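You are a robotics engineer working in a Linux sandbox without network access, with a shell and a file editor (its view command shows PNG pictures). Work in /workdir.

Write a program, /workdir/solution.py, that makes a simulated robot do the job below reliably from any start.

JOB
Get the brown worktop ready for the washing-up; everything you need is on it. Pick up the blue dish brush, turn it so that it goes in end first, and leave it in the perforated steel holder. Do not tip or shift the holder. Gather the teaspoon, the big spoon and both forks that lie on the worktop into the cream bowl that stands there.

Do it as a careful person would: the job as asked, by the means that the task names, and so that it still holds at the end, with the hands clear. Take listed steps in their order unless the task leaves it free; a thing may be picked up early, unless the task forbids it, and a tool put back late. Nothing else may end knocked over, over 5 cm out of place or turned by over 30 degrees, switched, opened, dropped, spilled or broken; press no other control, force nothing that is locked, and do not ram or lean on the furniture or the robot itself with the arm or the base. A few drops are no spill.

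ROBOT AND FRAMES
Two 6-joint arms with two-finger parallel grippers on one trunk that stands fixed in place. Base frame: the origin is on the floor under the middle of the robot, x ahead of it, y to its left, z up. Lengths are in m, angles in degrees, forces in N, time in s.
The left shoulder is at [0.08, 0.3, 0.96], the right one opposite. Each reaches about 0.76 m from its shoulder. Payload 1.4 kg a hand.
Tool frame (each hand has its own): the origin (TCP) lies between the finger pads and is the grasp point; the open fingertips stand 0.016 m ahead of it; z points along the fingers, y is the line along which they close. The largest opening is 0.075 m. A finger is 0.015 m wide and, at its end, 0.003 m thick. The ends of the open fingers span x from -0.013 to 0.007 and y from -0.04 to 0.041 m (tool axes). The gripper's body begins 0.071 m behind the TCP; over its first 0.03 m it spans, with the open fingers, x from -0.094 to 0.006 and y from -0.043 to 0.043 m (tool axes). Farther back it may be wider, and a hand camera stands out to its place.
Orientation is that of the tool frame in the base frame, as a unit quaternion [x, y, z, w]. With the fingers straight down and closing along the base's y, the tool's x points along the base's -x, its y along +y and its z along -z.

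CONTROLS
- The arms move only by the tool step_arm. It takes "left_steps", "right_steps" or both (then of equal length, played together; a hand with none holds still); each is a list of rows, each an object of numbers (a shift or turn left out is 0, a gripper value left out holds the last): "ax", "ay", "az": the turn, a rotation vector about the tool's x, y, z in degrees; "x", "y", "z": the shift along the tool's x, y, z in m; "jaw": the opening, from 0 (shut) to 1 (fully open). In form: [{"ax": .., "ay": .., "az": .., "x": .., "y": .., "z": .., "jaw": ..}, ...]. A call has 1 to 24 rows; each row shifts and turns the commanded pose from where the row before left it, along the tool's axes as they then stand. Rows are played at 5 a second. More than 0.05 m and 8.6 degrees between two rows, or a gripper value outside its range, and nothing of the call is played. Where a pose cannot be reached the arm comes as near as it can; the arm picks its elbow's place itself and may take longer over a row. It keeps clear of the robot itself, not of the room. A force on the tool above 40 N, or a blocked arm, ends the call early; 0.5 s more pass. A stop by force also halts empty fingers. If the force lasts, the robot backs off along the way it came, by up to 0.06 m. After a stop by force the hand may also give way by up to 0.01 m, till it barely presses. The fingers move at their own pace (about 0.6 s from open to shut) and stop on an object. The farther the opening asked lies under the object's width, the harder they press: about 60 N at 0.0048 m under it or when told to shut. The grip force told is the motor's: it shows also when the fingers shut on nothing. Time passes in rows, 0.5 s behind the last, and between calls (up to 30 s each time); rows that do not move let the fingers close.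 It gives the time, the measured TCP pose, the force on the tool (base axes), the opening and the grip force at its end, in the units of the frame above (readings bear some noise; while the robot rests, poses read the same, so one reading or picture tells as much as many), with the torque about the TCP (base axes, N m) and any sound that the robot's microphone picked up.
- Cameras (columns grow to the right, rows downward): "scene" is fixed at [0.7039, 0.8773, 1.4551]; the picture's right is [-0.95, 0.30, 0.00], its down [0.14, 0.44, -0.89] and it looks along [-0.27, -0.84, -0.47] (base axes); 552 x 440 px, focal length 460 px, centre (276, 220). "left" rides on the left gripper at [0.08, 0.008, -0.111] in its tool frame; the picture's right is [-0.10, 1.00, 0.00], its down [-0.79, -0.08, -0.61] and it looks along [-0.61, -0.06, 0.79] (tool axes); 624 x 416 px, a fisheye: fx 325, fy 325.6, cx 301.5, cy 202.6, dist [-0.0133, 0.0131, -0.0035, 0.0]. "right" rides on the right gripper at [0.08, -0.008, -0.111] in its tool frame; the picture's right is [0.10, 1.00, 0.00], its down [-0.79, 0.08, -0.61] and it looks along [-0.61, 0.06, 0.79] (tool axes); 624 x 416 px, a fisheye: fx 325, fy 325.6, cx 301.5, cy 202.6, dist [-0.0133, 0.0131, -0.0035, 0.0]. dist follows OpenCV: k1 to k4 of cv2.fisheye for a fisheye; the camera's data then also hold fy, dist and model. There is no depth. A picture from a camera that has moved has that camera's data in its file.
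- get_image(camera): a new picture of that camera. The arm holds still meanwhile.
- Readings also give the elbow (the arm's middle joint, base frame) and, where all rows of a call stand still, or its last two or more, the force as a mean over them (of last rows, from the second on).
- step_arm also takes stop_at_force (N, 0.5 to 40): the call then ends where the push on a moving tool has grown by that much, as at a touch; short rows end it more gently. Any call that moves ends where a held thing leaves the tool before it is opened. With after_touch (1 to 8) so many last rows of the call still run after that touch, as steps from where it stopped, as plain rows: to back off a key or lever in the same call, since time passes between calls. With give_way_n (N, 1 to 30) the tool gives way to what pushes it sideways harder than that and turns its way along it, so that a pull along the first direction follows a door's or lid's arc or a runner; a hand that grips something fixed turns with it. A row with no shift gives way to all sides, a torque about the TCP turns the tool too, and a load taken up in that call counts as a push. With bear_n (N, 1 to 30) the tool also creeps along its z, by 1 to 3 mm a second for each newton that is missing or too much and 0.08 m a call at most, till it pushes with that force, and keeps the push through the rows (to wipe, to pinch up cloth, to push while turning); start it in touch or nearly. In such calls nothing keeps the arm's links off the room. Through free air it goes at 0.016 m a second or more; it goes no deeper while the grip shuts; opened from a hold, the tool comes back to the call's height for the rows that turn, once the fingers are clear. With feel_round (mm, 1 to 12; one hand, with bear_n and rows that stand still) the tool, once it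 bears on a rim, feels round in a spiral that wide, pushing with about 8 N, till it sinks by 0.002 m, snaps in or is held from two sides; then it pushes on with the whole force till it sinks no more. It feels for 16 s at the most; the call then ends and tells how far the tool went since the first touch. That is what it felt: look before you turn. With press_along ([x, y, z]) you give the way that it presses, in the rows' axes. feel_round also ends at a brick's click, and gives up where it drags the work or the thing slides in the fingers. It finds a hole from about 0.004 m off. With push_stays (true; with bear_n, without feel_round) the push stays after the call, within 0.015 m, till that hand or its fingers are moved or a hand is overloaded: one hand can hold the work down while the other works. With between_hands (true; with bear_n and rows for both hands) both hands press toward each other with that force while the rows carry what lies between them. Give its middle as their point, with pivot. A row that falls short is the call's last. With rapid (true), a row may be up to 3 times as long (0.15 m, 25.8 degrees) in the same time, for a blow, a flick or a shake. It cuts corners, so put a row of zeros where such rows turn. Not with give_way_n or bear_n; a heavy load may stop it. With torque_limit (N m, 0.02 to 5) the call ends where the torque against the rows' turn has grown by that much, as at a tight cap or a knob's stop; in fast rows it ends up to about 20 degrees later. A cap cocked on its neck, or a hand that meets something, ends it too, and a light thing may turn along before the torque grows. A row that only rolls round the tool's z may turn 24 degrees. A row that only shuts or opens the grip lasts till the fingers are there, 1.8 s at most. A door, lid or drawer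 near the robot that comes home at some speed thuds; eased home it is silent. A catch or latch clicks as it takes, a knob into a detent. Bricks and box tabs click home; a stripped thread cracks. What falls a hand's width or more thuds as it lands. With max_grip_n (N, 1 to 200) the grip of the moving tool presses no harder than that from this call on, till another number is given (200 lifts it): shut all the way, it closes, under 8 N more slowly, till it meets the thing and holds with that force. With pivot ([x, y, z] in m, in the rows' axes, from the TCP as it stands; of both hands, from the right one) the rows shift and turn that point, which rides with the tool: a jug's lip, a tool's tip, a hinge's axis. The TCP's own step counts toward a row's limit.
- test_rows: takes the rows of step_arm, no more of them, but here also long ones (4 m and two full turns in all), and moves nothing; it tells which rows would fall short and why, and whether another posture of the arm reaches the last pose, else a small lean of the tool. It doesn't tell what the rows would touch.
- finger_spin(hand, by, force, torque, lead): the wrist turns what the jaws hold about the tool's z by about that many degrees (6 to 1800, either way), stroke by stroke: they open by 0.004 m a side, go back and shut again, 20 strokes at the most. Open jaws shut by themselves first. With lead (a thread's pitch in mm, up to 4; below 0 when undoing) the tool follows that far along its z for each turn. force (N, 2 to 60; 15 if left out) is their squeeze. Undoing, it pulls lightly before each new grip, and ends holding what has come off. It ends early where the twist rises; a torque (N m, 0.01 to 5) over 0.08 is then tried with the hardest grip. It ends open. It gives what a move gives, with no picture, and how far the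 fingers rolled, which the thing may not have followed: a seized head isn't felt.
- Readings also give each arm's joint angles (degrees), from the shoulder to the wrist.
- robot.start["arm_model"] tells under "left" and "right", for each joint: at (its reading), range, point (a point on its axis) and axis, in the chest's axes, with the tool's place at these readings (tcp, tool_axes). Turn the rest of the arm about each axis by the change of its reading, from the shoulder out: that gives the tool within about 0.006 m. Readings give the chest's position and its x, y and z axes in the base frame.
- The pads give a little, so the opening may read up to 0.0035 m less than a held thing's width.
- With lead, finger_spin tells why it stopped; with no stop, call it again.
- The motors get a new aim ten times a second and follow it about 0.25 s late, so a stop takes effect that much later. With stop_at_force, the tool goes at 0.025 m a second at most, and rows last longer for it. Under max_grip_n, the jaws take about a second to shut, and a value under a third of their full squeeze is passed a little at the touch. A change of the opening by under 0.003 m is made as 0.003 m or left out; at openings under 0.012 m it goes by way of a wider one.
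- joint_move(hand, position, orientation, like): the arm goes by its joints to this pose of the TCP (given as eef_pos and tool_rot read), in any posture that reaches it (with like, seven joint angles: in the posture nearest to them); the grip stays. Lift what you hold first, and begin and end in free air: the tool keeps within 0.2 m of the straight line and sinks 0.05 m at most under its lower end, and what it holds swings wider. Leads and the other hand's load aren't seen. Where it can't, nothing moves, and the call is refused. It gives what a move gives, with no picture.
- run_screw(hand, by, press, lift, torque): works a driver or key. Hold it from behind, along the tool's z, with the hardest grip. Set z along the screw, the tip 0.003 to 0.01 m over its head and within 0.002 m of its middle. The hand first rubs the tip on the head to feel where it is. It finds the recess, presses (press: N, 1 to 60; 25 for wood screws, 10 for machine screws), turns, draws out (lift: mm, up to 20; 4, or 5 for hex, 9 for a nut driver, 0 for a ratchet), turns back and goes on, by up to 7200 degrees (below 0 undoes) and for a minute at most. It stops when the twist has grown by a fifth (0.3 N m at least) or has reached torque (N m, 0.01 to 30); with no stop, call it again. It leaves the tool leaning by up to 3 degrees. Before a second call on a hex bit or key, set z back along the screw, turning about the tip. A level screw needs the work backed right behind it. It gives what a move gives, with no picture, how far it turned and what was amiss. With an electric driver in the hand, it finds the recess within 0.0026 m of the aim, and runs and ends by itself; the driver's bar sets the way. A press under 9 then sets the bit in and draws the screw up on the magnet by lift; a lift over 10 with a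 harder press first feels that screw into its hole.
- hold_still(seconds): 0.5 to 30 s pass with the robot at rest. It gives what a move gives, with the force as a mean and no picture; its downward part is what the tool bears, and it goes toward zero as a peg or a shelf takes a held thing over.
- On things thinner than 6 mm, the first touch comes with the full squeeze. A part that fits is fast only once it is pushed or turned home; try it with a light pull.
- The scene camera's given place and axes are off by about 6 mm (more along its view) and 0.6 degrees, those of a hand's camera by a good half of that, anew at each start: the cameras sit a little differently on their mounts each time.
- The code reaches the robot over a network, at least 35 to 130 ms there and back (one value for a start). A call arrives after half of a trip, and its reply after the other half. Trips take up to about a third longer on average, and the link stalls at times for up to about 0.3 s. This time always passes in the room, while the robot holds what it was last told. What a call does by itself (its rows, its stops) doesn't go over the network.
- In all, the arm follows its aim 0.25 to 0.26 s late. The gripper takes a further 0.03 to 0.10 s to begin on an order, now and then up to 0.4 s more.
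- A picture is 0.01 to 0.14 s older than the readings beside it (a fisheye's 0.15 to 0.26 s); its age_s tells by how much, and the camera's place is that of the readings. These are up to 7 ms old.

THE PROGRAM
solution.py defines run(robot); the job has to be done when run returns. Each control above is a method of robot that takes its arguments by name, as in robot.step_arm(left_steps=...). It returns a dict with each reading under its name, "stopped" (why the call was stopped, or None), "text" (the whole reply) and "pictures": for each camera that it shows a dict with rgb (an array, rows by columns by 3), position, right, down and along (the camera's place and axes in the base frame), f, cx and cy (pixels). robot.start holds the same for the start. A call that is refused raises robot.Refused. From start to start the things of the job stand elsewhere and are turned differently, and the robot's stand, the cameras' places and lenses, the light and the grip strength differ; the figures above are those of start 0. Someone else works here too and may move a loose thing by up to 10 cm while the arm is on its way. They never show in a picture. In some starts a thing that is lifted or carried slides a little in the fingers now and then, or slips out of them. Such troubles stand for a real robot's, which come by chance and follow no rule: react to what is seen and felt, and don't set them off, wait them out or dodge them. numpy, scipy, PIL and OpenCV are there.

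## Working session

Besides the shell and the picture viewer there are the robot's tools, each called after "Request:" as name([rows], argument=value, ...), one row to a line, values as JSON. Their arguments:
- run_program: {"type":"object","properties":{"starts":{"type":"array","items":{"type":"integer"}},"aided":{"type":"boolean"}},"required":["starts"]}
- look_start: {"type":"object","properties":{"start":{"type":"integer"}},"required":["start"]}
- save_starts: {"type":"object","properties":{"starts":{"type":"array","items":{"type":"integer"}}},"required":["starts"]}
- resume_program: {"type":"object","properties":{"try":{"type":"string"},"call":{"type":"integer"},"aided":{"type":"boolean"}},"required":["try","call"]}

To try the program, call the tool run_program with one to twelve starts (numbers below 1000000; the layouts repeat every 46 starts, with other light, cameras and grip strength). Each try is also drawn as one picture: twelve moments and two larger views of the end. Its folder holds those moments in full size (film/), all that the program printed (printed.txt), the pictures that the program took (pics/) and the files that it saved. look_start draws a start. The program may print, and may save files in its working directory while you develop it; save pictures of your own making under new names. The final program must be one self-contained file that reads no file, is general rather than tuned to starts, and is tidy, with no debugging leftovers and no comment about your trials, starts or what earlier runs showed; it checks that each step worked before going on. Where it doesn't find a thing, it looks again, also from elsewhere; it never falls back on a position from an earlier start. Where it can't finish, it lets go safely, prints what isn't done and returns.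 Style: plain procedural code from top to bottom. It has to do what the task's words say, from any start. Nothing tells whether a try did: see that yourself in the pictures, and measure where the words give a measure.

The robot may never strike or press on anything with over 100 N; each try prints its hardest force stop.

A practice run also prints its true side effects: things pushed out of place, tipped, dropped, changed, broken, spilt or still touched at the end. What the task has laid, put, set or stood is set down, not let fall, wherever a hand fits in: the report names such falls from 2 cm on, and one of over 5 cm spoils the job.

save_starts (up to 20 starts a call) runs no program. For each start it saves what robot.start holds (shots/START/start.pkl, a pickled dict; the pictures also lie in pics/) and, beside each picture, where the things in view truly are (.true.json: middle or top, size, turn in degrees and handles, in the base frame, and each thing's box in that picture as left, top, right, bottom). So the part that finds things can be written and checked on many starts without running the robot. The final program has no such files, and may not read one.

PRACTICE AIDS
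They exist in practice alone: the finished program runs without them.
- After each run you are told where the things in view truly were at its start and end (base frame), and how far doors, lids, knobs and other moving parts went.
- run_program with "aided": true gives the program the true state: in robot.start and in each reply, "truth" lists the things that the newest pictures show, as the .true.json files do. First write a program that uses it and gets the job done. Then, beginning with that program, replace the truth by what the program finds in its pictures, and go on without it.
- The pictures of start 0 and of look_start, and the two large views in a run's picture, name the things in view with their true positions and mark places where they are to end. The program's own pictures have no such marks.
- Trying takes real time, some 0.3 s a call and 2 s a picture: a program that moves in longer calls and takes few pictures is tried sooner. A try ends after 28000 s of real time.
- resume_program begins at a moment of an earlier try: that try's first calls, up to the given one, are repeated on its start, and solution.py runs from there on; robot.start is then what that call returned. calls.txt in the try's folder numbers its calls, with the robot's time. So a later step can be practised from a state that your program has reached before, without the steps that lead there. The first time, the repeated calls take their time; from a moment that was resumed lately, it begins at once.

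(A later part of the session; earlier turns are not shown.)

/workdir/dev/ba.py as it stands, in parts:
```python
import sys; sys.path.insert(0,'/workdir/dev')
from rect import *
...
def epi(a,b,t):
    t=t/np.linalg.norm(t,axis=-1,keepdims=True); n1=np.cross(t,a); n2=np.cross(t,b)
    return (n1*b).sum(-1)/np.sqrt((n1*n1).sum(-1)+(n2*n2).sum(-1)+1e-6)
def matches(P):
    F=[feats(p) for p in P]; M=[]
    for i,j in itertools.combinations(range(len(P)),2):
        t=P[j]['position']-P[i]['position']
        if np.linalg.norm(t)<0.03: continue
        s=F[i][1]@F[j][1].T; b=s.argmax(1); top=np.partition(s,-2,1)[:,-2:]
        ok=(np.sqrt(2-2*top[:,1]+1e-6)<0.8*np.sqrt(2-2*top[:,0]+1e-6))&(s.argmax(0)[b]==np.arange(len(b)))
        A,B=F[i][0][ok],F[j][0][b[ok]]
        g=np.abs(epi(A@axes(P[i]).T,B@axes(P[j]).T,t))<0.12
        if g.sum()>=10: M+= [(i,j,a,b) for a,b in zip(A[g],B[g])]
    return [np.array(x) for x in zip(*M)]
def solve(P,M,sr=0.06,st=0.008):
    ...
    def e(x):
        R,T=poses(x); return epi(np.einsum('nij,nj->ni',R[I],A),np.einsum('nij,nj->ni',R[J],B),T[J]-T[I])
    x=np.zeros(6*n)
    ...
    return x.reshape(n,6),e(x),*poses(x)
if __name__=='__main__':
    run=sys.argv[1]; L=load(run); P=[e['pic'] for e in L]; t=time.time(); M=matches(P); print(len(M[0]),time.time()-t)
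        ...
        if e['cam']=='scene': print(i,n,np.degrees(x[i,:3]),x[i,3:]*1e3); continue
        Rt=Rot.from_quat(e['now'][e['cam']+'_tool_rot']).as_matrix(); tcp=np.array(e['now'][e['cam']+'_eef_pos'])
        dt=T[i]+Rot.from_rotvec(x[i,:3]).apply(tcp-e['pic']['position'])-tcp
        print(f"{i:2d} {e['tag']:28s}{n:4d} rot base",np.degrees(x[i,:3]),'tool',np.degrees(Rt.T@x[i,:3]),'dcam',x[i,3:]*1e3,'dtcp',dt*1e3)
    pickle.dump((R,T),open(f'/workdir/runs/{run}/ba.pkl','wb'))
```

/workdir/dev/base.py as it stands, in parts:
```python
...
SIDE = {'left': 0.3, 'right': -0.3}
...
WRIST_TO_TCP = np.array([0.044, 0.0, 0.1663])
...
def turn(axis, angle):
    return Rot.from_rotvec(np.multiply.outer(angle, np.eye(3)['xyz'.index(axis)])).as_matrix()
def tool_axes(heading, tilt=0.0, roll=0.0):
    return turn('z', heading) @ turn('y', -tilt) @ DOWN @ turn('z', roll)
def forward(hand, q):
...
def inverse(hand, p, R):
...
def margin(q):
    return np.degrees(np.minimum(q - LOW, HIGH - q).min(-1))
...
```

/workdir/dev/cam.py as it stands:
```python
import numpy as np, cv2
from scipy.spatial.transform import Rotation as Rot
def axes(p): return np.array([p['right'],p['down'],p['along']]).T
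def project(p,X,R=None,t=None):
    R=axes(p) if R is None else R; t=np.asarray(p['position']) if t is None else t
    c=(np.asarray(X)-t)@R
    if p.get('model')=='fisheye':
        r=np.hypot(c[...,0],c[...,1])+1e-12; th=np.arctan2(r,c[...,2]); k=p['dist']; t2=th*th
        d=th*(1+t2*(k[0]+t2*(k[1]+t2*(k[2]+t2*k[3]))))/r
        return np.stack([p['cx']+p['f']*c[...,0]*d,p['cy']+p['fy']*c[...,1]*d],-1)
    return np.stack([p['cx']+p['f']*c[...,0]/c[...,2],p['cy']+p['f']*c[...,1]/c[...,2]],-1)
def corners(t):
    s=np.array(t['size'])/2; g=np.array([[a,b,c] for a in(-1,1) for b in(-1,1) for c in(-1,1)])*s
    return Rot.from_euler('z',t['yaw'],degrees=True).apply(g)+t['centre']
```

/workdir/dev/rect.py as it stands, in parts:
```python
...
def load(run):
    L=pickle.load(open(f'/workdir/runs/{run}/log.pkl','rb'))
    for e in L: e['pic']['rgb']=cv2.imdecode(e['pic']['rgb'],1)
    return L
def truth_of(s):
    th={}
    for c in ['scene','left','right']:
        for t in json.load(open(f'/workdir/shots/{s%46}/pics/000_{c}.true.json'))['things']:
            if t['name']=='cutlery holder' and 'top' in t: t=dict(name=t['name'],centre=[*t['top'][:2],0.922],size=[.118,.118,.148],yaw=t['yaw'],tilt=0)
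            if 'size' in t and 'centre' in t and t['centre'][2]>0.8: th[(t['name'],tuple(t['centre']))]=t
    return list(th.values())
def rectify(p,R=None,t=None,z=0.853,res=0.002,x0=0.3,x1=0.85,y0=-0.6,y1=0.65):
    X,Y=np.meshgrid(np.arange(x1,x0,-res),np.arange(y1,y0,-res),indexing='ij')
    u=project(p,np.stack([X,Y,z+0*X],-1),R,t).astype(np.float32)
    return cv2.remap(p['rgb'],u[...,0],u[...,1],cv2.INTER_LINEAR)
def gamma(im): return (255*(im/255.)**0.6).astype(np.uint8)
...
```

```bash
cd /workdir; cat > dev/ba2.py <<'E'
import sys; sys.path.insert(0,'/workdir/dev')
from ba import *
from base import forward, inverse, SIDE
import scipy.sparse as sp, os
def lin(R,T,M):
    I,J,A,B=M; a=np.einsum('nij,nj->ni',R[I],A); b=np.einsum('nij,nj->ni',R[J],B); t=T[J]-T[I]; r=epi(a,b,t); h=1e-6; E=np.eye(3)*h
    da=np.stack([(epi(a+np.cross(d,a),b,t)-r)/h for d in E],1); db=np.stack([(epi(a,b+np.cross(d,b),t)-r)/h for d in E],1); dt=np.stack([(epi(a,b,t+d)-r)/h for d in E],1)
    cols=np.c_[6*I[:,None]+np.arange(6),6*J[:,None]+np.arange(6)]
    return r,sp.csr_matrix((np.c_[da,-dt,db,dt].ravel(),(np.repeat(np.arange(len(I)),12),cols.ravel())),shape=(len(I),6*len(R)))
def fit(poses,sig,M,scales,x=None):
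    x=np.zeros(len(sig)) if x is None else x
    for sc in scales:
        R,T=poses(x); r,Jp=lin(R,T,M); G=[]
        for d in np.eye(len(x))*1e-6:
            R2,T2=poses(x+d); G.append(np.c_[Rot.from_matrix(R2@R.transpose(0,2,1)).as_rotvec(),T2-T].ravel()/1e-6)
        G=np.array(G).T; W=1/(sc**2*(1+(r/sc)**2)**2)
        H=G.T@(Jp.T@sp.diags(W)@Jp).toarray()@G+np.diag(1/sig**2); x=x-np.linalg.solve(H,G.T@(Jp.T@(W*r))+x/sig**2)
    r,_=lin(*poses(x),M); return x,r,np.sqrt(np.diag(np.linalg.inv(H)))
def cost(r): return f"inl.003 {(np.abs(r)<.003).mean():.3f} inl.001 {(np.abs(r)<.001).mean():.3f}"
def getM(run,P):
    f=f'/workdir/runs/{run}/M.pkl'
    if not os.path.exists(f): pickle.dump(matches(P),open(f,'wb'))
    return pickle.load(open(f,'rb'))
def gravity(q):
    fore=q[:,1]+q[:,2]-np.pi/2-0.24; pitch=q[:,1]+q[:,2]+q[:,3]-np.pi
    t4=-np.sin(pitch)*(0.5+0.5*np.cos(q[:,4])); t3=0.4*t4+0.7*np.cos(fore); t2=0.5*t3+0.7*np.sin(q[:,1])
    return np.c_[t2,t3,t4,np.cos(pitch)*np.sin(q[:,4])]
if __name__=='__main__':
  np.set_printoptions(precision=2)
  for run in sys.argv[1:]:
    L=load(run); P=[e['pic'] for e in L]; M=getM(run,P); print(run,len(M[0]))
    R0=np.array([axes(p) for p in P]); T0=np.array([p['position'] for p in P])
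    idx={h:np.array([i for i,e in enumerate(L) if e['cam']==h]) for h in SIDE}
    tool={h:(np.array([L[i]['now'][h+'_eef_pos'] for i in idx[h]]),Rot.from_quat([L[i]['now'][h+'_tool_rot'] for i in idx[h]]).as_matrix()) for h in SIDE}
    Q={h:inverse(h,*tool[h]) for h in SIDE}
    def poses(x):
        R,T=R0.copy(),T0.copy()
        for k,h in enumerate(SIDE):
            y=x[16*k:16*k+16]; q=Q[h]+y[:6]; q[:,1:5]+=gravity(Q[h])*y[12:16]
            p,Rt=forward(h,q); p0,Rt0=tool[h]; D=Rt0.transpose(0,2,1)
            R[idx[h]]=Rt@Rot.from_rotvec(y[6:9]).as_matrix()@D@R0[idx[h]]
            T[idx[h]]=p+np.einsum('nij,nj->ni',Rt,np.einsum('nij,nj->ni',D,T0[idx[h]]-p0)+y[9:12])
        return R,T
    sc=[.05,.03,.02,.01,.01,.005,.005,.003,.003,.002,.002,.002,.002]
    for flex in [1e-5,.02]:
        sig=np.tile([.01,.04,.04,.04,.04,.06]+[.006]*3+[.003]*3+[flex]*4,2)
        x,r,sd=fit(poses,sig,M,sc); print('flex',flex,cost(r))
        for k,h in enumerate(SIDE):
            y=x[16*k:16*k+16]; print('  ',h,'dq',np.degrees(y[:6]),'+-',np.degrees(sd[16*k:16*k+6]),'cam',np.degrees(y[6:9]),y[9:12]*1e3,'flex',np.degrees(y[12:]))
    Rm,Tm=poses(x); n=len(P)
    def free(z): z=z.reshape(n,6); return Rot.from_rotvec(z[:,:3]).as_matrix()@Rm,Tm+z[:,3:]
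    z,r,sd=fit(free,np.tile([.02]*3+[.008]*3,n),M,[.005,.003,.002,.002,.002,.0015]); print('free',cost(r)); z=z.reshape(n,6); sd=sd.reshape(n,6)
    print('rms rot',np.degrees(z[:,:3].std(0)),'trans',z[:,3:].std(0)*1e3)
    pickle.dump((free(z.ravel()),(Rm,Tm),sd),open(f'/workdir/runs/{run}/ba.pkl','wb'))
E
time python3 dev/ba2.py 007_start7 007_start20
```

```text
007_start7 27519
flex 1e-05 inl.003 0.453 inl.001 0.180
   left dq [ 0.97  0.55 -0.75  0.37  3.69  2.63] +- [0.02 0.02 0.04 0.03 0.01 0.33] cam [-0.21 -0.64 -0.01] [ 3.81  1.68 -7.41] flex [ 0.  0.  0. -0.]
   right dq [ 1.64  0.37 -0.53 -3.34  1.2   5.94] +- [0.02 0.03 0.04 0.03 0.01 0.33] cam [-0.16  0.22  0.12] [ 0.31 -0.77 -2.  ] flex [ 0.  0.  0. -0.]
flex 0.02 inl.003 0.496 inl.001 0.213
   left dq [ 0.93 -0.48  0.28  0.22  3.65  2.67] +- [0.03 0.04 0.09 0.04 0.01 0.33] cam [-0.22 -0.5  -0.  ] [ 2.11  1.49 -4.12] flex [ 0.79 -0.28  0.59 -0.57]
   right dq [ 1.5  -0.67 -0.7  -2.95  1.23  5.86] +- [0.03 0.05 0.1  0.04 0.01 0.33] cam [-0.11  0.37  0.11] [-0.58 -0.43  2.85] flex [ 0.79  0.71  0.21 -1.14]
free inl.003 0.613 inl.001 0.389
rms rot [0.15 0.11 0.17] trans [1.27 1.17 1.16]
007_start20 32703
flex 1e-05 inl.003 0.425 inl.001 0.165
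   left dq [-2.49  0.14  0.17 -1.63  1.3  -1.46] +- [0.02 0.02 0.03 0.02 0.01 0.33] cam [-0.08 -0.46 -0.02] [ 0.41  0.21 -3.98] flex [ 0.  0. -0. -0.]
   right dq [-1.93  0.36  0.32  3.58 -1.06 -2.93] +- [0.02 0.03 0.03 0.03 0.01 0.33] cam [-0.   -0.47  0.01] [ 5.21 -0.97 -8.43] flex [-0.  0.  0. -0.]
flex 0.02 inl.003 0.474 inl.001 0.196
   left dq [-2.21 -0.54  0.53 -1.69  1.26 -1.44] +- [0.02 0.04 0.08 0.04 0.01 0.33] cam [-0.11 -0.29 -0.02] [-1.38 -0.32  0.39] flex [ 0.73  0.38  0.37 -0.76]
   right dq [-1.74  1.21 -1.09  3.54 -1.1  -2.88] +- [0.02 0.05 0.09 0.04 0.01 0.33] cam [ 0.01 -0.26  0.01] [ 4.96 -0.51 -0.96] flex [-0.4   1.05  0.68 -1.44]
free inl.003 0.656 inl.001 0.429
rms rot [0.18 0.21 0.26] trans [2.37 1.5  1.13]
real	0m44.463s
user	1m11.656s
sys	0m2.564s
```

```bash
cd /workdir; cat > dev/ov.py <<'E'
import sys; sys.path.insert(0,'/workdir/dev')
from rect import *
ims=[]
for run in sys.argv[1:]:
    L=load(run); th=truth_of(int(run.split('start')[1])); (R,T),(Rm,Tm),sd=pickle.load(open(f'runs/{run}/ba.pkl','rb'))
    for cam in ['left','right']:
        st=[]
        for i,e in enumerate(L):
            if e['cam']!=cam: continue
            p=dict(e['pic']); m=np.full((416,624),255,np.uint8); cv2.fillPoly(m,[np.int32([[300,140],[405,280],[485,330],[485,416],[140,416],[140,300],[200,280]])],0)
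            im=rectify(p,R[i],T[i],res=.00133).astype(np.float32); p['rgb']=m; mm=rectify(p,R[i],T[i],res=.00133); im[mm<255]=np.nan; st.append(im)
        im=gamma(np.nan_to_num(np.nanmedian(st,0)))
        for t in th:
            c=corners(t)[[0,2,6,4]]; u=np.c_[(0.65-c[:,1])/.00133,(0.85-c[:,0])/.00133]
            cv2.polylines(im,[np.int32(u)],True,(0,255,0),1)
        ims.append(im)
cv2.imwrite('/workdir/view/a.png',np.vstack([np.hstack(ims[i:i+2]) for i in range(0,len(ims),2)])[...,::-1])
E
python3 dev/ov.py 007_start7 007_start20 2>/dev/null
```

```text
(no output)
```

View /workdir/view/a.png

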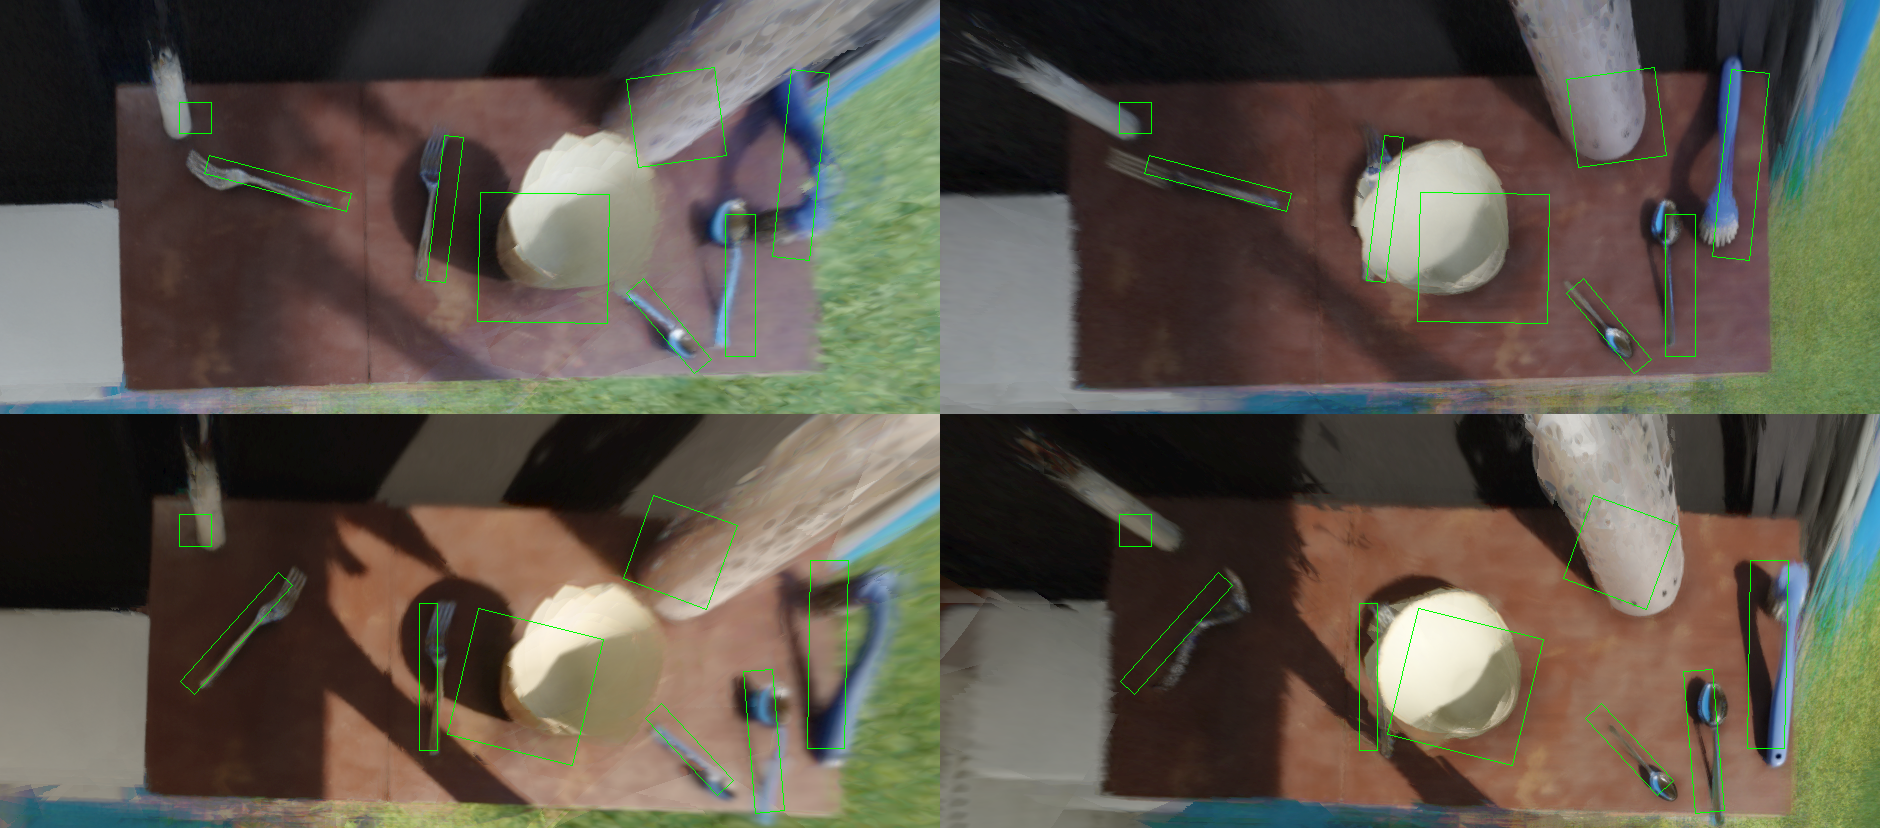

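```bash
cd /workdir; cat > dev/ba3.py <<'E'
import sys; sys.path.insert(0,'/workdir/dev')
from ba2 import *
np.set_printoptions(precision=2)
for run in sys.argv[1:]:
    L=load(run); P=[e['pic'] for e in L]; M=getM(run,P); print(run,len(M[0]))
    R0=np.array([axes(p) for p in P]); T0=np.array([p['position'] for p in P])
    idx={h:np.array([i for i,e in enumerate(L) if e['cam']==h]) for h in SIDE}
    tool={h:(np.array([L[i]['now'][h+'_eef_pos'] for i in idx[h]]),Rot.from_quat([L[i]['now'][h+'_tool_rot'] for i in idx[h]]).as_matrix()) for h in SIDE}
    Q={h:inverse(h,*tool[h]) for h in SIDE}; home=np.radians([0,26.6,93.2,60,0,0]); N=23
    def poses(x):
        R,T=R0.copy(),T0.copy()
        for k,h in enumerate(SIDE):
            y=x[N*k:N*k+N]; q=Q[h]+y[:6]; q[:,1:5]+=gravity(Q[h])*y[12:16]
            p,Rt=forward(h,q); p0,Rt0=tool[h]; D=Rt0.transpose(0,2,1)
            p=p+y[16:19]-(forward(h,home+y[:6])[0]-forward(h,home)[0])
            for j in range(3):
                qq=Q[h].copy(); qq[:,3+j]+=y[3+j]; p=p-y[19+j]*(forward(h,qq)[0]-p0-(forward(h,home+np.eye(6)[3+j]*y[3+j])[0]-forward(h,home)[0]))
            R[idx[h]]=Rt@Rot.from_rotvec(y[6:9]).as_matrix()@D@R0[idx[h]]
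            T[idx[h]]=p+np.einsum('nij,nj->ni',Rt,np.einsum('nij,nj->ni',D,T0[idx[h]]-p0)+y[9:12])
        return R,T
    sc=[.05,.03,.02,.01,.01,.005,.005,.003,.003,.002,.002,.002,.002,.002,.002]
    for al in [1e-5,1]:
        sig=np.tile([.005,.02,.02,.04,.04,.06]+[.006]*3+[.003]*3+[.02]*4+[.005]*3+[al]*4,2)
        x,r,sd=fit(poses,sig,M,sc); print('alpha',al,cost(r))
        for k,h in enumerate(SIDE):
            y=x[N*k:N*k+N]; print('  ',h,'dq',np.degrees(y[:6]),'cam',np.degrees(y[6:9]),y[9:12]*1e3,'flex',np.degrees(y[12:16]),'base',y[16:19]*1e3,'al',y[19:22])
    Rm,Tm=poses(x); n=len(P)
    def free(z): z=z.reshape(n,6); return Rot.from_rotvec(z[:,:3]).as_matrix()@Rm,Tm+z[:,3:]
    z,r,sd=fit(free,np.tile([.02]*3+[.008]*3,n),M,[.005,.003,.002,.002,.002,.0015]); print('free',cost(r)); z=z.reshape(n,6); sd=sd.reshape(n,6)
    print('rms rot',np.degrees(z[:,:3].std(0)),'trans',z[:,3:].std(0)*1e3)
    pickle.dump((free(z.ravel()),(Rm,Tm),sd),open(f'/workdir/runs/{run}/ba.pkl','wb'))
E
time python3 dev/ba3.py 007_start7 007_start20;python3 dev/ov.py 007_start7 007_start20 2>/dev/null
```

```text
007_start7 27519
alpha 1e-05 inl.003 0.500 inl.001 0.217
   left dq [-0.7  -0.56  0.4   0.21  3.66  2.67] cam [-0.21 -0.51  0.  ] [ 2.09  1.57 -4.32] flex [ 0.83 -0.36  0.61 -0.55] base [ 1.96  1.51 -2.83] al [-0. -0.  0.]
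   right dq [-0.24 -0.67 -0.77 -2.89  1.22  5.85] cam [-0.12  0.37  0.12] [-0.68 -0.43  2.89] flex [ 0.79  0.73  0.22 -1.13] base [ 2.84  2.09 -0.06] al [-0.  0. -0.]
alpha 1 inl.003 0.502 inl.001 0.217
   left dq [-0.69 -0.45  0.36  0.21  3.66  2.84] cam [-0.22 -0.5  -0.17] [ 2.13  4.23 -4.34] flex [ 0.78 -0.43  0.61 -0.53] base [ 1.19  0.25 -3.68] al [-0.73 -0.01  1.4 ]
   right dq [-0.28 -0.95 -0.83 -2.84  1.28  5.81] cam [-0.12  0.41  0.12] [-0.68 -0.5   2.75] flex [ 0.93  0.98  0.17 -1.06] base [ 3.96  3.4  -0.37] al [-0.17  0.21 -0.01]
free inl.003 0.615 inl.001 0.391
rms rot [0.13 0.1  0.15] trans [1.23 1.02 1.39]
007_start20 32703
alpha 1e-05 inl.003 0.481 inl.001 0.203
   left dq [ 0.02 -0.56  1.11 -2.01  1.27 -1.41] cam [-0.11 -0.27 -0.03] [-1.48 -0.36  1.01] flex [ 0.78  0.05  0.61 -0.83] base [-5.09 -4.35  5.26] al [-0.  0. -0.]
   right dq [ 0.3   0.65 -0.76  3.82 -1.09 -2.93] cam [-0.01 -0.34 -0.01] [ 4.89 -0.71 -1.54] flex [-0.12  0.87  0.63 -1.42] base [ 3.04 -6.72  4.84] al [ 0. -0. -0.]
alpha 1 inl.003 0.481 inl.001 0.204
   left dq [ 0.03 -0.58  1.09 -2.    1.28 -1.41] cam [-0.11 -0.27 -0.04] [-1.49 -0.21  1.13] flex [ 0.79  0.08  0.61 -0.84] base [-4.91 -3.5   5.13] al [-0.01  0.05 -0.12]
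   right dq [ 0.32  0.55 -0.83  3.87 -1.09 -2.89] cam [-0.   -0.34 -0.04] [ 4.9   1.39 -1.46] flex [-0.07  1.01  0.58 -1.43] base [ 3.98 -8.01  4.81] al [ 0.04 -0.02 -0.93]
free inl.003 0.659 inl.001 0.432
rms rot [0.18 0.2  0.19] trans [1.33 1.35 0.97]
real	0m12.331s
user	0m18.816s
sys	0m0.205s
```

View /workdir/view/a.png

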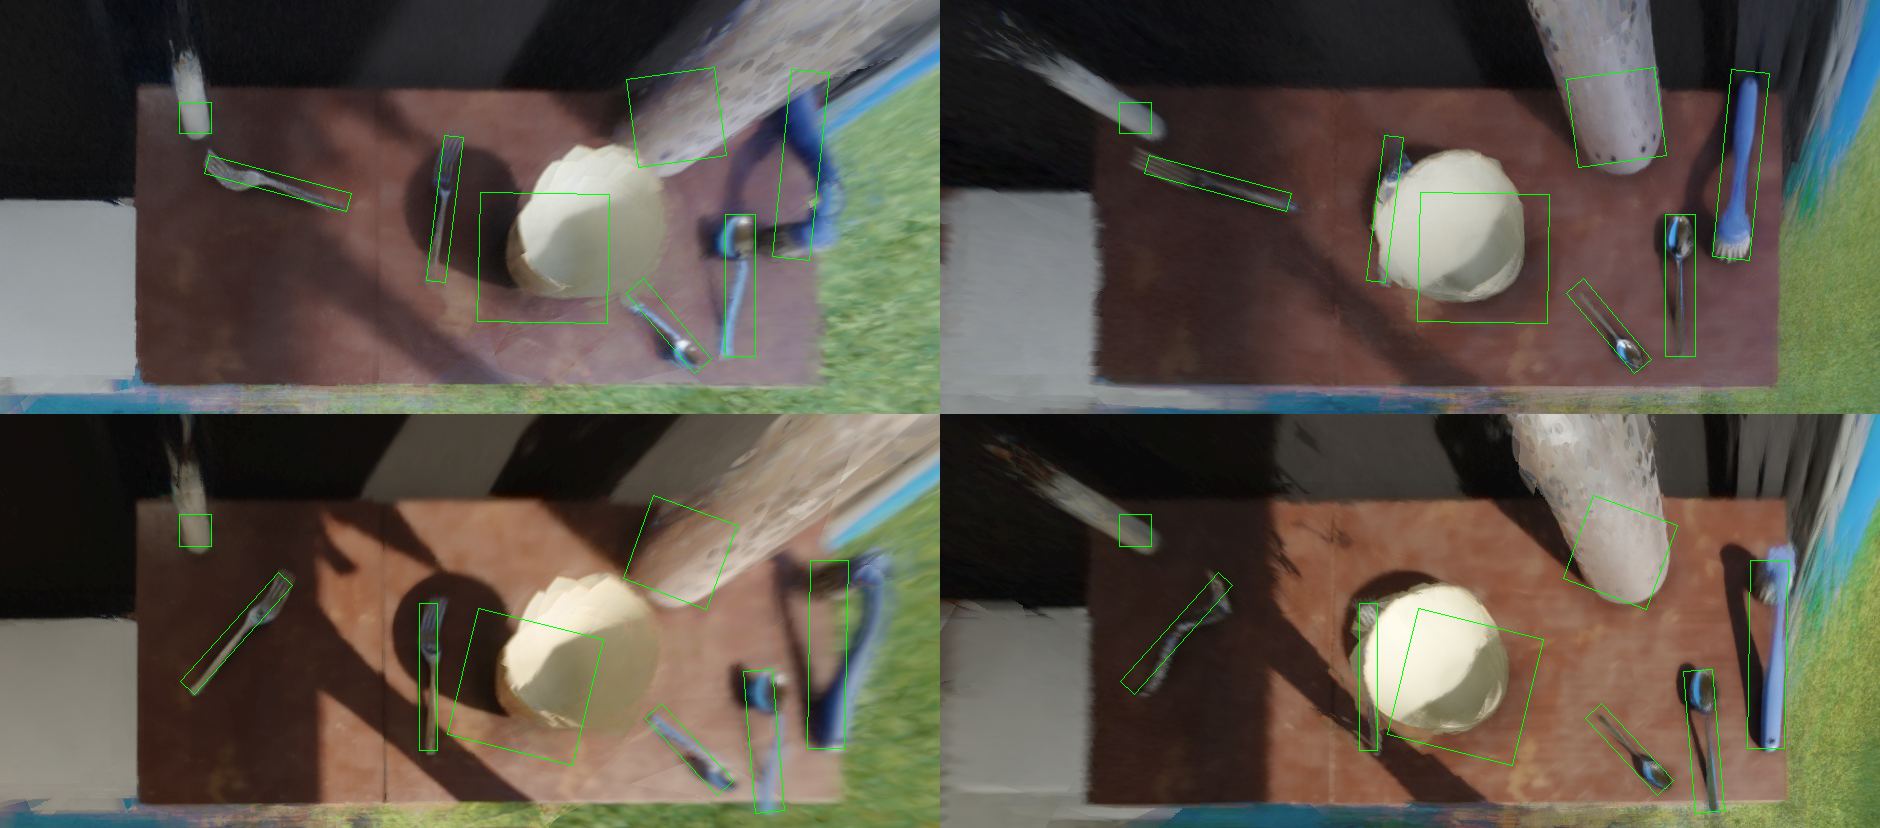

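```bash
cd /workdir; cat > dev/shape.py <<'E'
import sys; sys.path.insert(0,'/workdir/dev')
from rect import *
GM=np.full((416,624),255,np.uint8); cv2.fillPoly(GM,[np.int32([[300,150],[395,280],[470,330],[470,416],[150,416],[150,300],[205,280]])],0)
D=[]
for run in ['007_start7','007_start20']:
    L=load(run); th=truth_of(int(run.split('start')[1])); (R,T),_,sd=pickle.load(open(f'runs/{run}/ba.pkl','rb'))
    D+=[(e['pic'],R[i],T[i],th) for i,e in enumerate(L) if e['cam']!='scene']
res=0.0004
def view(name,side,k,half=0.115,hh=0.03):
    c=[]
    for p,R,T,th in D:
        for t in th:
            if t['name']!=name: continue
            C=np.array([*t['centre'][:2],0.848]); a=np.radians(t['yaw']); u=np.array([np.cos(a),np.sin(a),0]); v=np.array([-u[1],u[0],0])
            uv=project(p,C+np.linspace(-.5,.5,9)[:,None]*u*t['size'][0]+[0,0,.01],R,T)
            if uv.min()<3 or uv[:,0].max()>620 or uv[:,1].max()>412 or (GM[uv[:,1].astype(int),uv[:,0].astype(int)]==0).any(): continue
            d=T-C; n=np.linalg.norm(d); c.append(((abs(d@v) if side else d[2])/n/n**.5-abs(d@u)/n*.5,p,R,T,C,u,v,d))
    c.sort(key=lambda x:-x[0]); o=[]
    for _,p,R,T,C,u,v,d in c[:k]:
        A,B=np.meshgrid(np.arange(-half,half,res),np.arange(2*hh-.01,-.01,-res) if side else np.arange(hh,-hh,-res))
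        X=C+A[...,None]*u+(B[...,None]*[0,0,1] if side else B[...,None]*v+[0,0,.008 if name!='dish brush' else .03])
        uv=project(p,X,R,T).astype(np.float32); im=gamma(cv2.remap(p['rgb'],uv[...,0],uv[...,1],cv2.INTER_CUBIC))
        for s in np.arange(-.12,.125,.01): x=int((s+half)/res); cv2.line(im,(x,0),(x,12 if round(s*100)%5==0 else 5),(0,255,0))
        for s in np.arange(0,2*hh,.01): y=int(s/res); cv2.line(im,(0,y),(8,y),(0,255,0)); cv2.line(im,(im.shape[1]-9,y),(im.shape[1],y),(0,255,0))
        y=int((2*hh-.01 if side else hh)/res); im[y,::6]=(0,255,0)
        cv2.putText(im,'%.2f %.2f %.2f'%(d@u,d@v,d[2]),(12,26),0,.45,(255,255,0)); o.append(im)
    return np.hstack(o)
if __name__=='__main__':
    cv2.imwrite('view/a.png',np.vstack([view(n,s,3) for n in ['fork','spoon','teaspoon'] for s in (0,1)])[...,::-1])
    cv2.imwrite('view/b.png',np.vstack([view('dish brush',s,2,.14,.045) for s in (0,1)])[...,::-1])
E
python3 dev/shape.py
```

```text
(no output)
```

View /workdir/view/a.png

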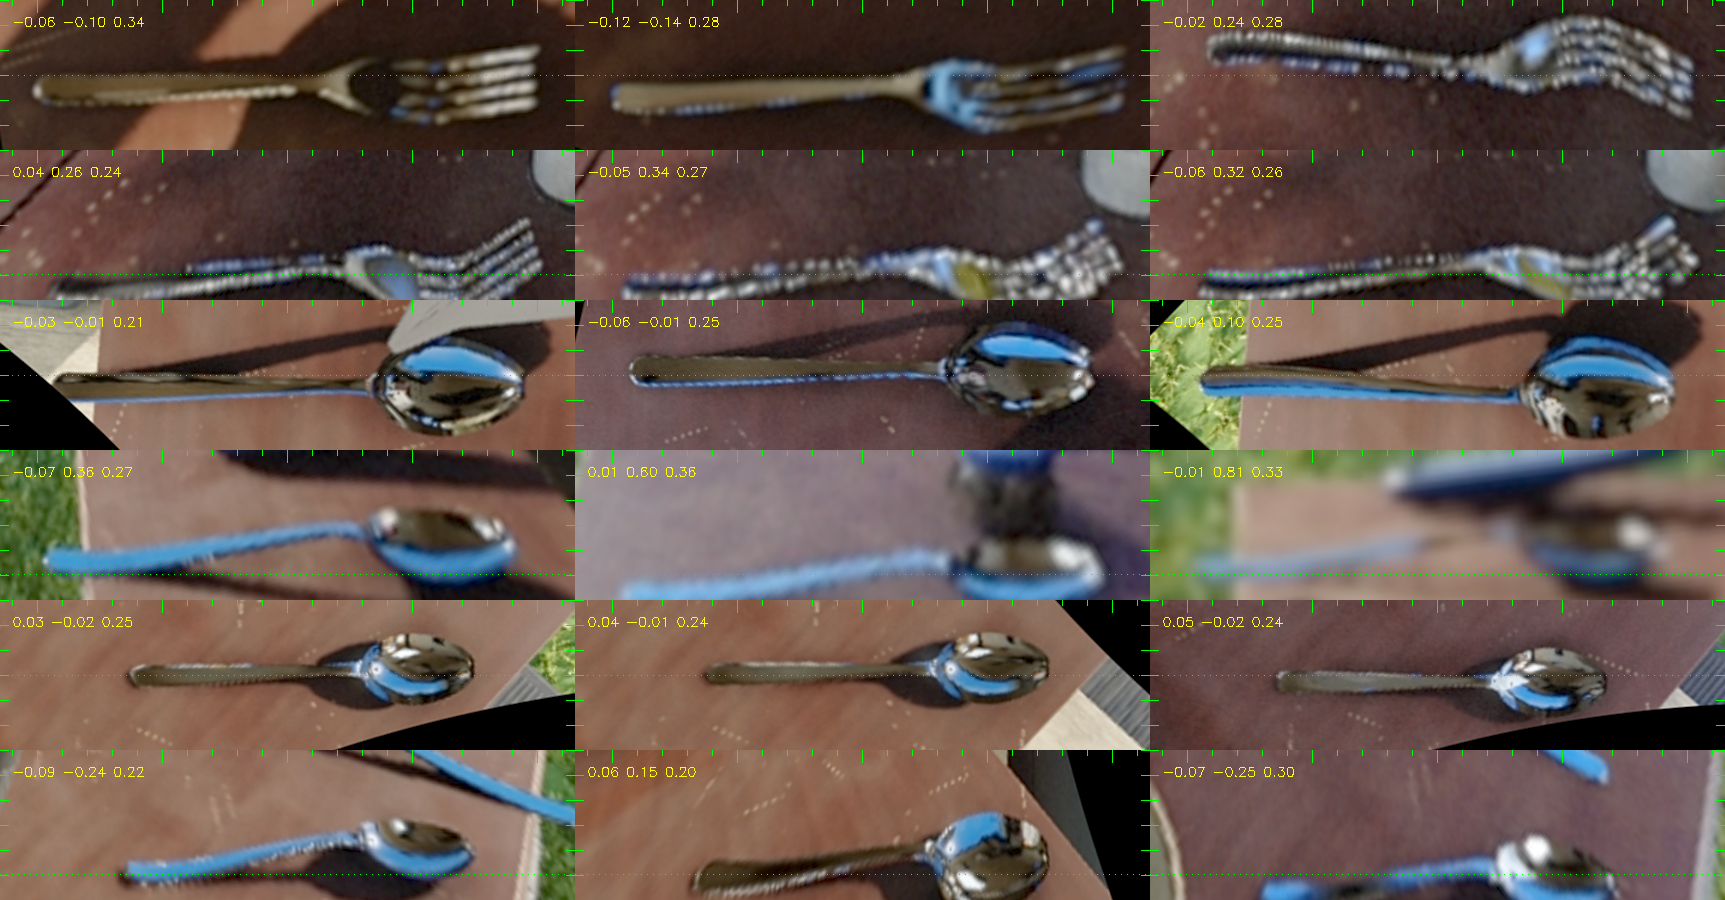

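View /workdir/view/b.png

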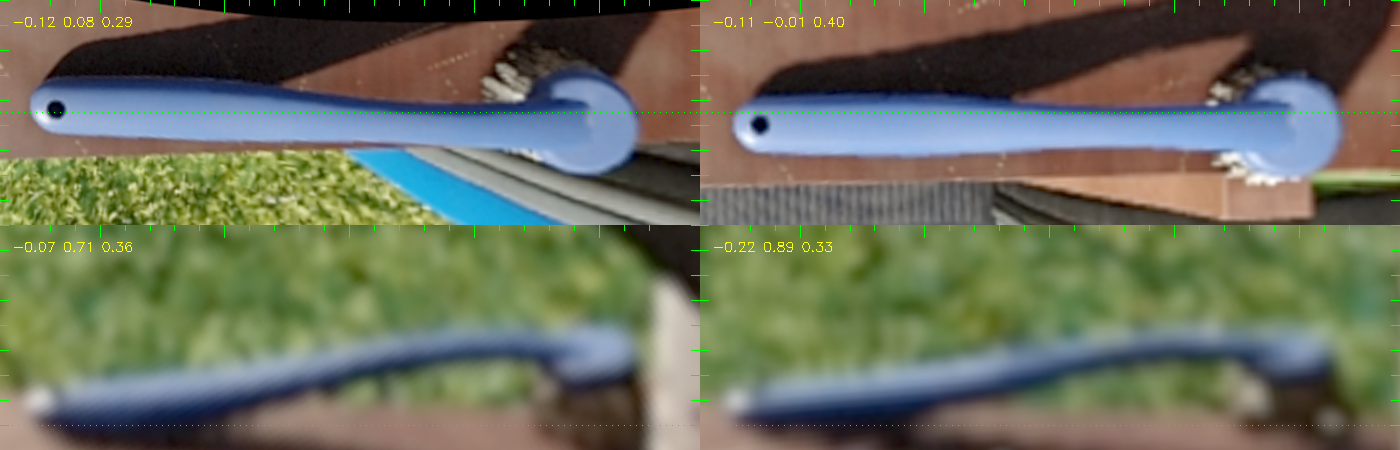

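```bash
cd /workdir; cat > dev/handview.py <<'E'
import sys; sys.path.insert(0,'/workdir/dev')
from rect import *
o=[]
for s,h in [(3,'right'),(22,'right'),(13,'left'),(12,'left')]:
    d=pickle.load(open(f'shots/{s}/start.pkl','rb')); p=d['pictures']['scene']; P=np.array(d[h+'_eef_pos']); R=Rot.from_quat(d[h+'_tool_rot']).as_matrix()
    res=.0007; A,B=np.meshgrid(np.arange(-.16,.14,res),np.arange(-.3,.04,res)); X=P+A[...,None]*R[:,0]+B[...,None]*R[:,2]
    uv=project(p,X).astype(np.float32); im=(255*(cv2.remap(p['rgb'],uv[...,0],uv[...,1],cv2.INTER_CUBIC)/255)**.45).astype(np.uint8)
    for a in np.arange(-.15,.14,.05):
        for b in np.arange(-.3,.04,.05): cv2.drawMarker(im,(int((a+.16)/res),int((b+.3)/res)),(255,0,0) if abs(a)+abs(b)<.01 else (0,255,0),0,7)
    o.append(im)
cv2.imwrite('view/a.png',np.hstack(o)[...,::-1])
E
python3 dev/handview.py
```

```text
(no output)
```

View /workdir/view/a.png

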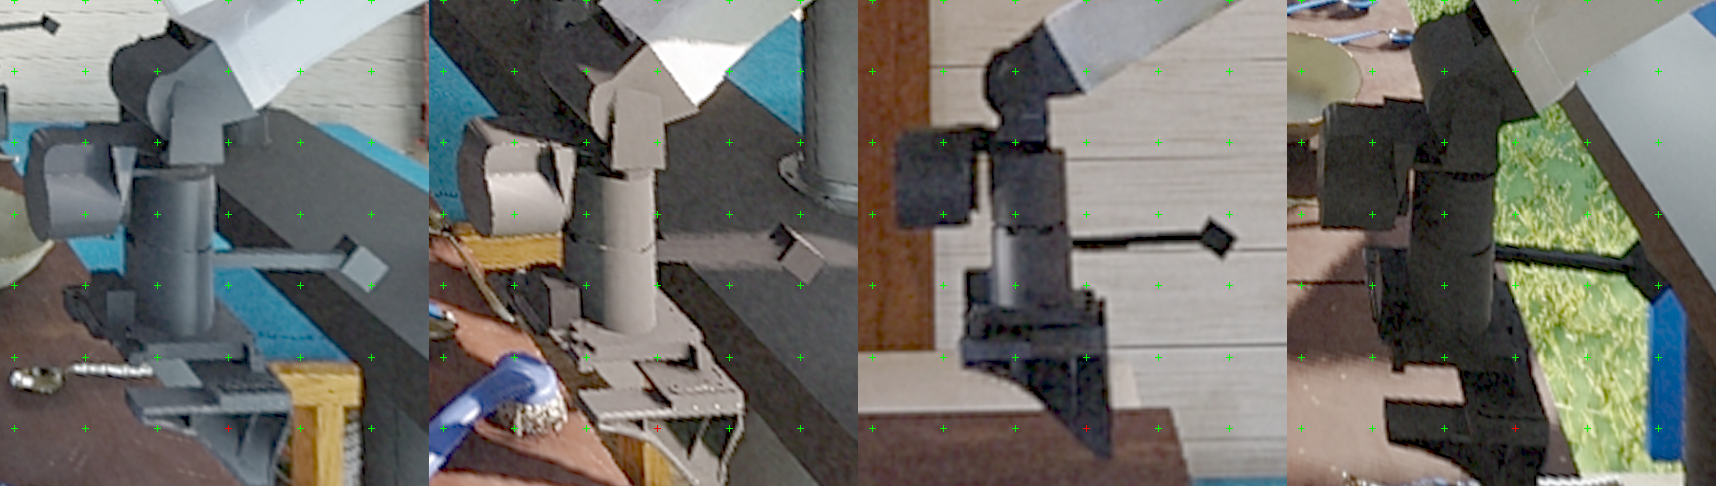

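```bash
cd /workdir; cat > dev/search.py <<'E'
import sys; sys.path.insert(0,'/workdir/dev')
from base import *
from rect import truth_of
rad=np.radians
def balls(hand,p,R,gap):
    g=gap/2
    B=[[-.012,g+.006,-.008,.014],[-.02,g+.01,-.03,.022],[-.015,g+.012,-.06,.022],[-.075,g+.012,-.062,.02],[-.044,.03,-.075,.03]]
    B=np.array(B+[[x,-y,z,r] for x,y,z,r in B]+[[-.044,0,-.11,.033],[-.044,0,-.166,.035],[.02,0,-.12,.01],[.055,0,-.12,.01],[.088,0,-.118,.02]])
    C=p[...,None,:]+B[:,:3]@R.swapaxes(-1,-2); q=inverse(hand,p,R); w=p-R@WRIST_TO_TCP
    L4=turn('z',q[...,0])@turn('y',q[...,1]+q[...,2]+q[...,3]-np.pi)
    E=w[...,None,:]+np.array([[.07,0,0],[0,0,.074]])@L4.swapaxes(-1,-2)
    return np.concatenate([C,E],-2),np.r_[B[:,3],.042,.042],q
def cyl(C,c,r,top):
    a=np.hypot(C[...,0]-c[0],C[...,1]-c[1])-r; b=C[...,2]-top
    return np.hypot(np.maximum(a,0),np.maximum(b,0))+np.minimum(np.maximum(a,b),0)
def clear(hand,p,R,gap,H,Bw):
    C,r,q=balls(hand,p,R,gap)
    d=np.minimum(cyl(C,H,.059,.996),cyl(C,Bw,.086,.91))-r
    d=np.minimum(d,C[...,2]-r-.848+.012)
    return d.min(-1),q
Z=lambda s:np.interp(s,[-.125,-.06,-.01,.03,.07,.102],[.007,.013,.022,.03,.034,.03])
if __name__=='__main__':
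  for st in range(46):
    if st==28: continue
    th={t['name']:t for t in truth_of(st)}; b=th['dish brush']; H=np.array(th['cutlery holder']['centre']); Bw=th['bowl']['centre']
    Rb=turn('z',rad(b['yaw'])); cb=np.array([*b['centre'][:2],.848]); out=f"{st:2d} x{cb[0]:.2f} y{b['yaw']:5.0f} dH{np.hypot(H[0]-.08,H[1]+.3):.2f} "
    for end,tip,ss in [('handle',np.array([-.125,0,.007]),[.05,.07,.102]),('head',np.array([.125,0,.02]),[-.06,-.085,-.105])]:
        best=(-99,)
        for s in ss:
          g=np.array([s,0,Z(s)]); ax=(g-tip)/np.linalg.norm(g-tip); Lg=np.linalg.norm(g-tip)
          for flip in (0,np.pi):
            for t in range(-20,45,5):
                Rg=tool_axes(flip,rad(t)); d,q=clear('right',cb+Rb@g,Rb@Rg,.045,H,Bw); m0=min(margin(q),d*1e3)
                if m0<max(best[0],0): continue
                up=Rot.align_vectors([[0,0,1]],[ax])[0].as_matrix()
                sp,lx,ly=[a.ravel() for a in np.meshgrid(rad(np.arange(0,360,15)),rad(np.arange(-30,31,10)),rad(np.arange(-30,31,10)),indexing='ij')]
                Rw=Rot.from_rotvec(np.c_[lx,ly,0*lx]).as_matrix()@turn('z',sp)@up; a=Rw@ax; ok=a[:,2]>np.cos(rad(31))
                pre=np.array([H[0]-.01,H[1],1.011])+a*Lg; fin=np.array([H[0]-.01,H[1],.924])+a*(Lg-.072/a[:,2:])
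                d1,q1=clear('right',pre,Rw@Rg,.02,H,Bw); d2,q2=clear('right',fin,Rw@Rg,.04,H,Bw)
                m1=np.where(ok,np.minimum(margin(q1),d1*1e3),-99).reshape(24,-1); m2=np.where(ok,np.minimum(margin(q2),d2*1e3),-99).reshape(24,-1)
                m=np.minimum(np.minimum(m1.max(1),m2.max(1)),m0); i=m.argmax()
                if m[i]>best[0]: best=(m[i],s,int(flip>0),t,np.degrees(q2.reshape(24,-1,6)[i,m2[i].argmax()])[3:].round().astype(int).tolist())
        out+=f"| {end} {best[0]:5.1f} {str(best[1:]):38s}"
    print(out)
E
time python3 dev/search.py
```

```text
 0 x0.61 y   -1 dH0.64 | handle  -0.8 (0.05, 0, 40, [-37, -3, 0])           | head   3.1 (-0.105, 0, 40, [46, -35, -110])      
 1 x0.50 y    0 dH0.66 | handle  28.0 (0.07, 0, 20, [-58, -10, 7])          | head  -6.6 (-0.06, 0, 40, [43, 32, 122])         
 2 x0.57 y  172 dH0.66 | handle  -0.4 (0.05, 1, 40, [22, 34, 118])          | head  -5.4 (-0.06, 1, 30, [-30, -23, -1])        
 3 x0.50 y  171 dH0.54 | handle  21.4 (0.102, 1, 30, [51, 58, 97])          | head  17.8 (-0.06, 1, 15, [-58, -9, -11])        
 4 x0.62 y   -3 dH0.60 | handle   5.3 (0.05, 0, 35, [-33, -14, 1])          | head   9.1 (-0.105, 0, 40, [54, 29, 108])        
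 5 x0.47 y  171 dH0.48 | handle  21.1 (0.102, 1, 40, [50, -62, -97])        | head  17.8 (-0.06, 1, 15, [-63, -6, -11])        
 6 x0.55 y    0 dH0.65 | handle  18.4 (0.05, 0, 25, [-25, -4, 0])           | head   4.6 (-0.085, 0, 40, [50, -36, -108])      
 7 x0.63 y  174 dH0.62 | handle  12.1 (0.102, 1, 15, [24, 75, 105])         | head -23.2 (-0.06, 1, 40, [-57, -6, -1])         
 8 x0.50 y    0 dH0.62 | handle  27.9 (0.07, 0, 20, [-56, -27, -26])        | head  11.3 (-0.105, 0, 15, [47, 76, 107])        
 9 x0.50 y    0 dH0.61 | handle  27.9 (0.07, 0, 20, [-58, -22, -25])        | head   5.8 (-0.06, 0, 40, [24, -42, -111])       
10 x0.46 y   14 dH0.55 | handle  27.7 (0.07, 0, 15, [-36, -7, -10])         | head  17.3 (-0.085, 0, 35, [53, 52, 93])         
11 x0.50 y    0 dH0.50 | handle  26.6 (0.07, 0, 20, [-61, 0, -19])          | head  17.7 (-0.105, 0, 15, [53, -65, -90])       
12 x0.50 y    0 dH0.59 | handle  26.0 (0.07, 0, 20, [-62, -2, -1])          | head   8.1 (-0.085, 0, 25, [57, 52, 92])         
13 x0.55 y   16 dH0.56 | handle  18.4 (0.05, 0, 25, [-38, -16, 1])          | head  16.8 (-0.105, 0, 15, [58, -64, -95])       
14 x0.48 y  168 dH0.49 | handle  16.0 (0.102, 1, 40, [66, -57, -101])       | head  17.8 (-0.06, 1, 15, [-63, -3, -10])        
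15 x0.55 y  170 dH0.58 | handle  18.7 (0.102, 1, 30, [55, -63, -99])        | head   2.2 (-0.06, 1, 25, [-35, -10, 1])         
16 x0.56 y   -4 dH0.66 | handle  18.4 (0.05, 0, 25, [-19, -28, 2])          | head  -6.1 (-0.06, 0, 40, [37, -35, -121])       
17 x0.53 y  164 dH0.63 | handle   5.6 (0.07, 1, 40, [37, -31, -110])        | head   9.4 (-0.06, 1, 20, [-67, -44, 18])        
18 x0.61 y -165 dH0.64 | handle   8.8 (0.07, 1, 25, [23, 59, 109])          | head -13.9 (-0.06, 1, 35, [-44, -11, -1])        
19 x0.50 y -169 dH0.61 | handle  18.1 (0.07, 1, 30, [57, 55, 100])          | head   9.4 (-0.06, 1, 20, [-69, -31, 22])        
20 x0.53 y   -1 dH0.59 | handle  18.4 (0.05, 0, 25, [-35, -6, 0])           | head  21.0 (-0.085, 0, 35, [57, 62, 96])         
21 x0.53 y  175 dH0.62 | handle  11.1 (0.07, 1, 40, [47, -25, -106])        | head   9.4 (-0.06, 1, 20, [-67, -29, 23])        
22 x0.47 y  151 dH0.62 | handle   9.9 (0.07, 1, 40, [60, 30, 108])          | head  21.0 (-0.06, 1, 10, [-36, -52, -10])       
23 x0.57 y   -9 dH0.67 | handle   6.1 (0.05, 0, 30, [-31, 2, 0])            | head  -1.3 (-0.085, 0, 40, [18, 58, 119])        
24 x0.48 y -175 dH0.58 | handle  18.3 (0.07, 1, 30, [54, -61, -97])         | head  17.8 (-0.06, 1, 15, [-54, -13, -12])       
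25 x0.55 y   -6 dH0.62 | handle  18.4 (0.05, 0, 25, [-30, -9, 1])           | head  13.1 (-0.085, 0, 35, [55, 60, 105])        
26 x0.52 y  163 dH0.62 | handle  14.2 (0.07, 1, 25, [27, 61, 104])          | head   9.4 (-0.06, 1, 20, [-67, -32, 22])        
27 x0.50 y    0 dH0.59 | handle  22.8 (0.05, 0, 20, [-30, 50, -3])          | head  20.4 (-0.085, 0, 35, [54, 61, 98])         
29 x0.46 y    0 dH0.59 | handle  31.8 (0.07, 0, 15, [-52, -21, -13])        | head   5.4 (-0.06, 0, 40, [65, 39, 112])         
30 x0.60 y  -12 dH0.56 | handle   5.3 (0.05, 0, 35, [-39, -12, 1])          | head  18.2 (-0.085, 0, 25, [38, -67, -98])       
31 x0.53 y    7 dH0.59 | handle  18.4 (0.05, 0, 25, [-35, -4, 0])           | head  14.2 (-0.085, 0, 30, [57, 46, 95])         
32 x0.61 y  171 dH0.65 | handle   7.0 (0.07, 1, 20, [22, 65, 110])          | head -23.2 (-0.06, 1, 40, [-51, -9, -2])         
33 x0.56 y    3 dH0.64 | handle  11.8 (0.05, 0, 30, [-37, -6, 0])           | head   8.2 (-0.085, 0, 40, [49, -37, -105])      
34 x0.60 y   -3 dH0.59 | handle   5.3 (0.05, 0, 35, [-35, -8, 0])           | head  18.4 (-0.105, 0, 40, [56, 67, 99])         
35 x0.53 y  178 dH0.59 | handle  15.7 (0.07, 1, 25, [55, -66, -98])         | head   9.4 (-0.06, 1, 20, [-71, -36, 21])        
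36 x0.51 y  165 dH0.60 | handle  16.8 (0.07, 1, 40, [59, -50, -101])        | head  13.1 (-0.06, 1, 15, [-71, -68, -1])        
37 x0.50 y    2 dH0.55 | handle  27.0 (0.07, 0, 20, [-61, 4, -9])           | head  17.7 (-0.105, 0, 15, [54, -64, -96])       
38 x0.45 y  -11 dH0.63 | handle  35.2 (0.07, 0, 15, [-47, -23, -13])        | head   5.6 (-0.06, 0, 40, [26, -42, -111])       
39 x0.47 y    4 dH0.62 | handle  29.9 (0.07, 0, 15, [-49, -11, -11])        | head  16.0 (-0.085, 0, 35, [58, 49, 101])        
40 x0.58 y   -2 dH0.55 | handle  11.8 (0.05, 0, 30, [-49, -15, 0])          | head  17.7 (-0.105, 0, 15, [54, -64, -96])       
41 x0.51 y   -1 dH0.63 | handle  25.7 (0.07, 0, 20, [-56, -9, -22])         | head   9.3 (-0.085, 0, 25, [22, 72, 109])        
42 x0.47 y    3 dH0.63 | handle  31.2 (0.07, 0, 15, [-46, -25, -13])        | head   6.0 (-0.06, 0, 35, [25, -48, -110])       
43 x0.58 y  167 dH0.62 | handle   8.7 (0.102, 1, 35, [35, -41, -108])       | head  -5.4 (-0.06, 1, 30, [-39, -23, -1])        
44 x0.47 y  -15 dH0.59 | handle  27.0 (0.07, 0, 20, [-57, 15, -7])          | head  17.4 (-0.085, 0, 30, [57, 57, 95])         
45 x0.55 y   -6 dH0.68 | handle  18.4 (0.05, 0, 25, [-17, -19, 1])          | head  -1.6 (-0.06, 0, 35, [15, 52, 119])         
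real	0m10.695s
user	0m10.196s
sys	0m0.626s
```

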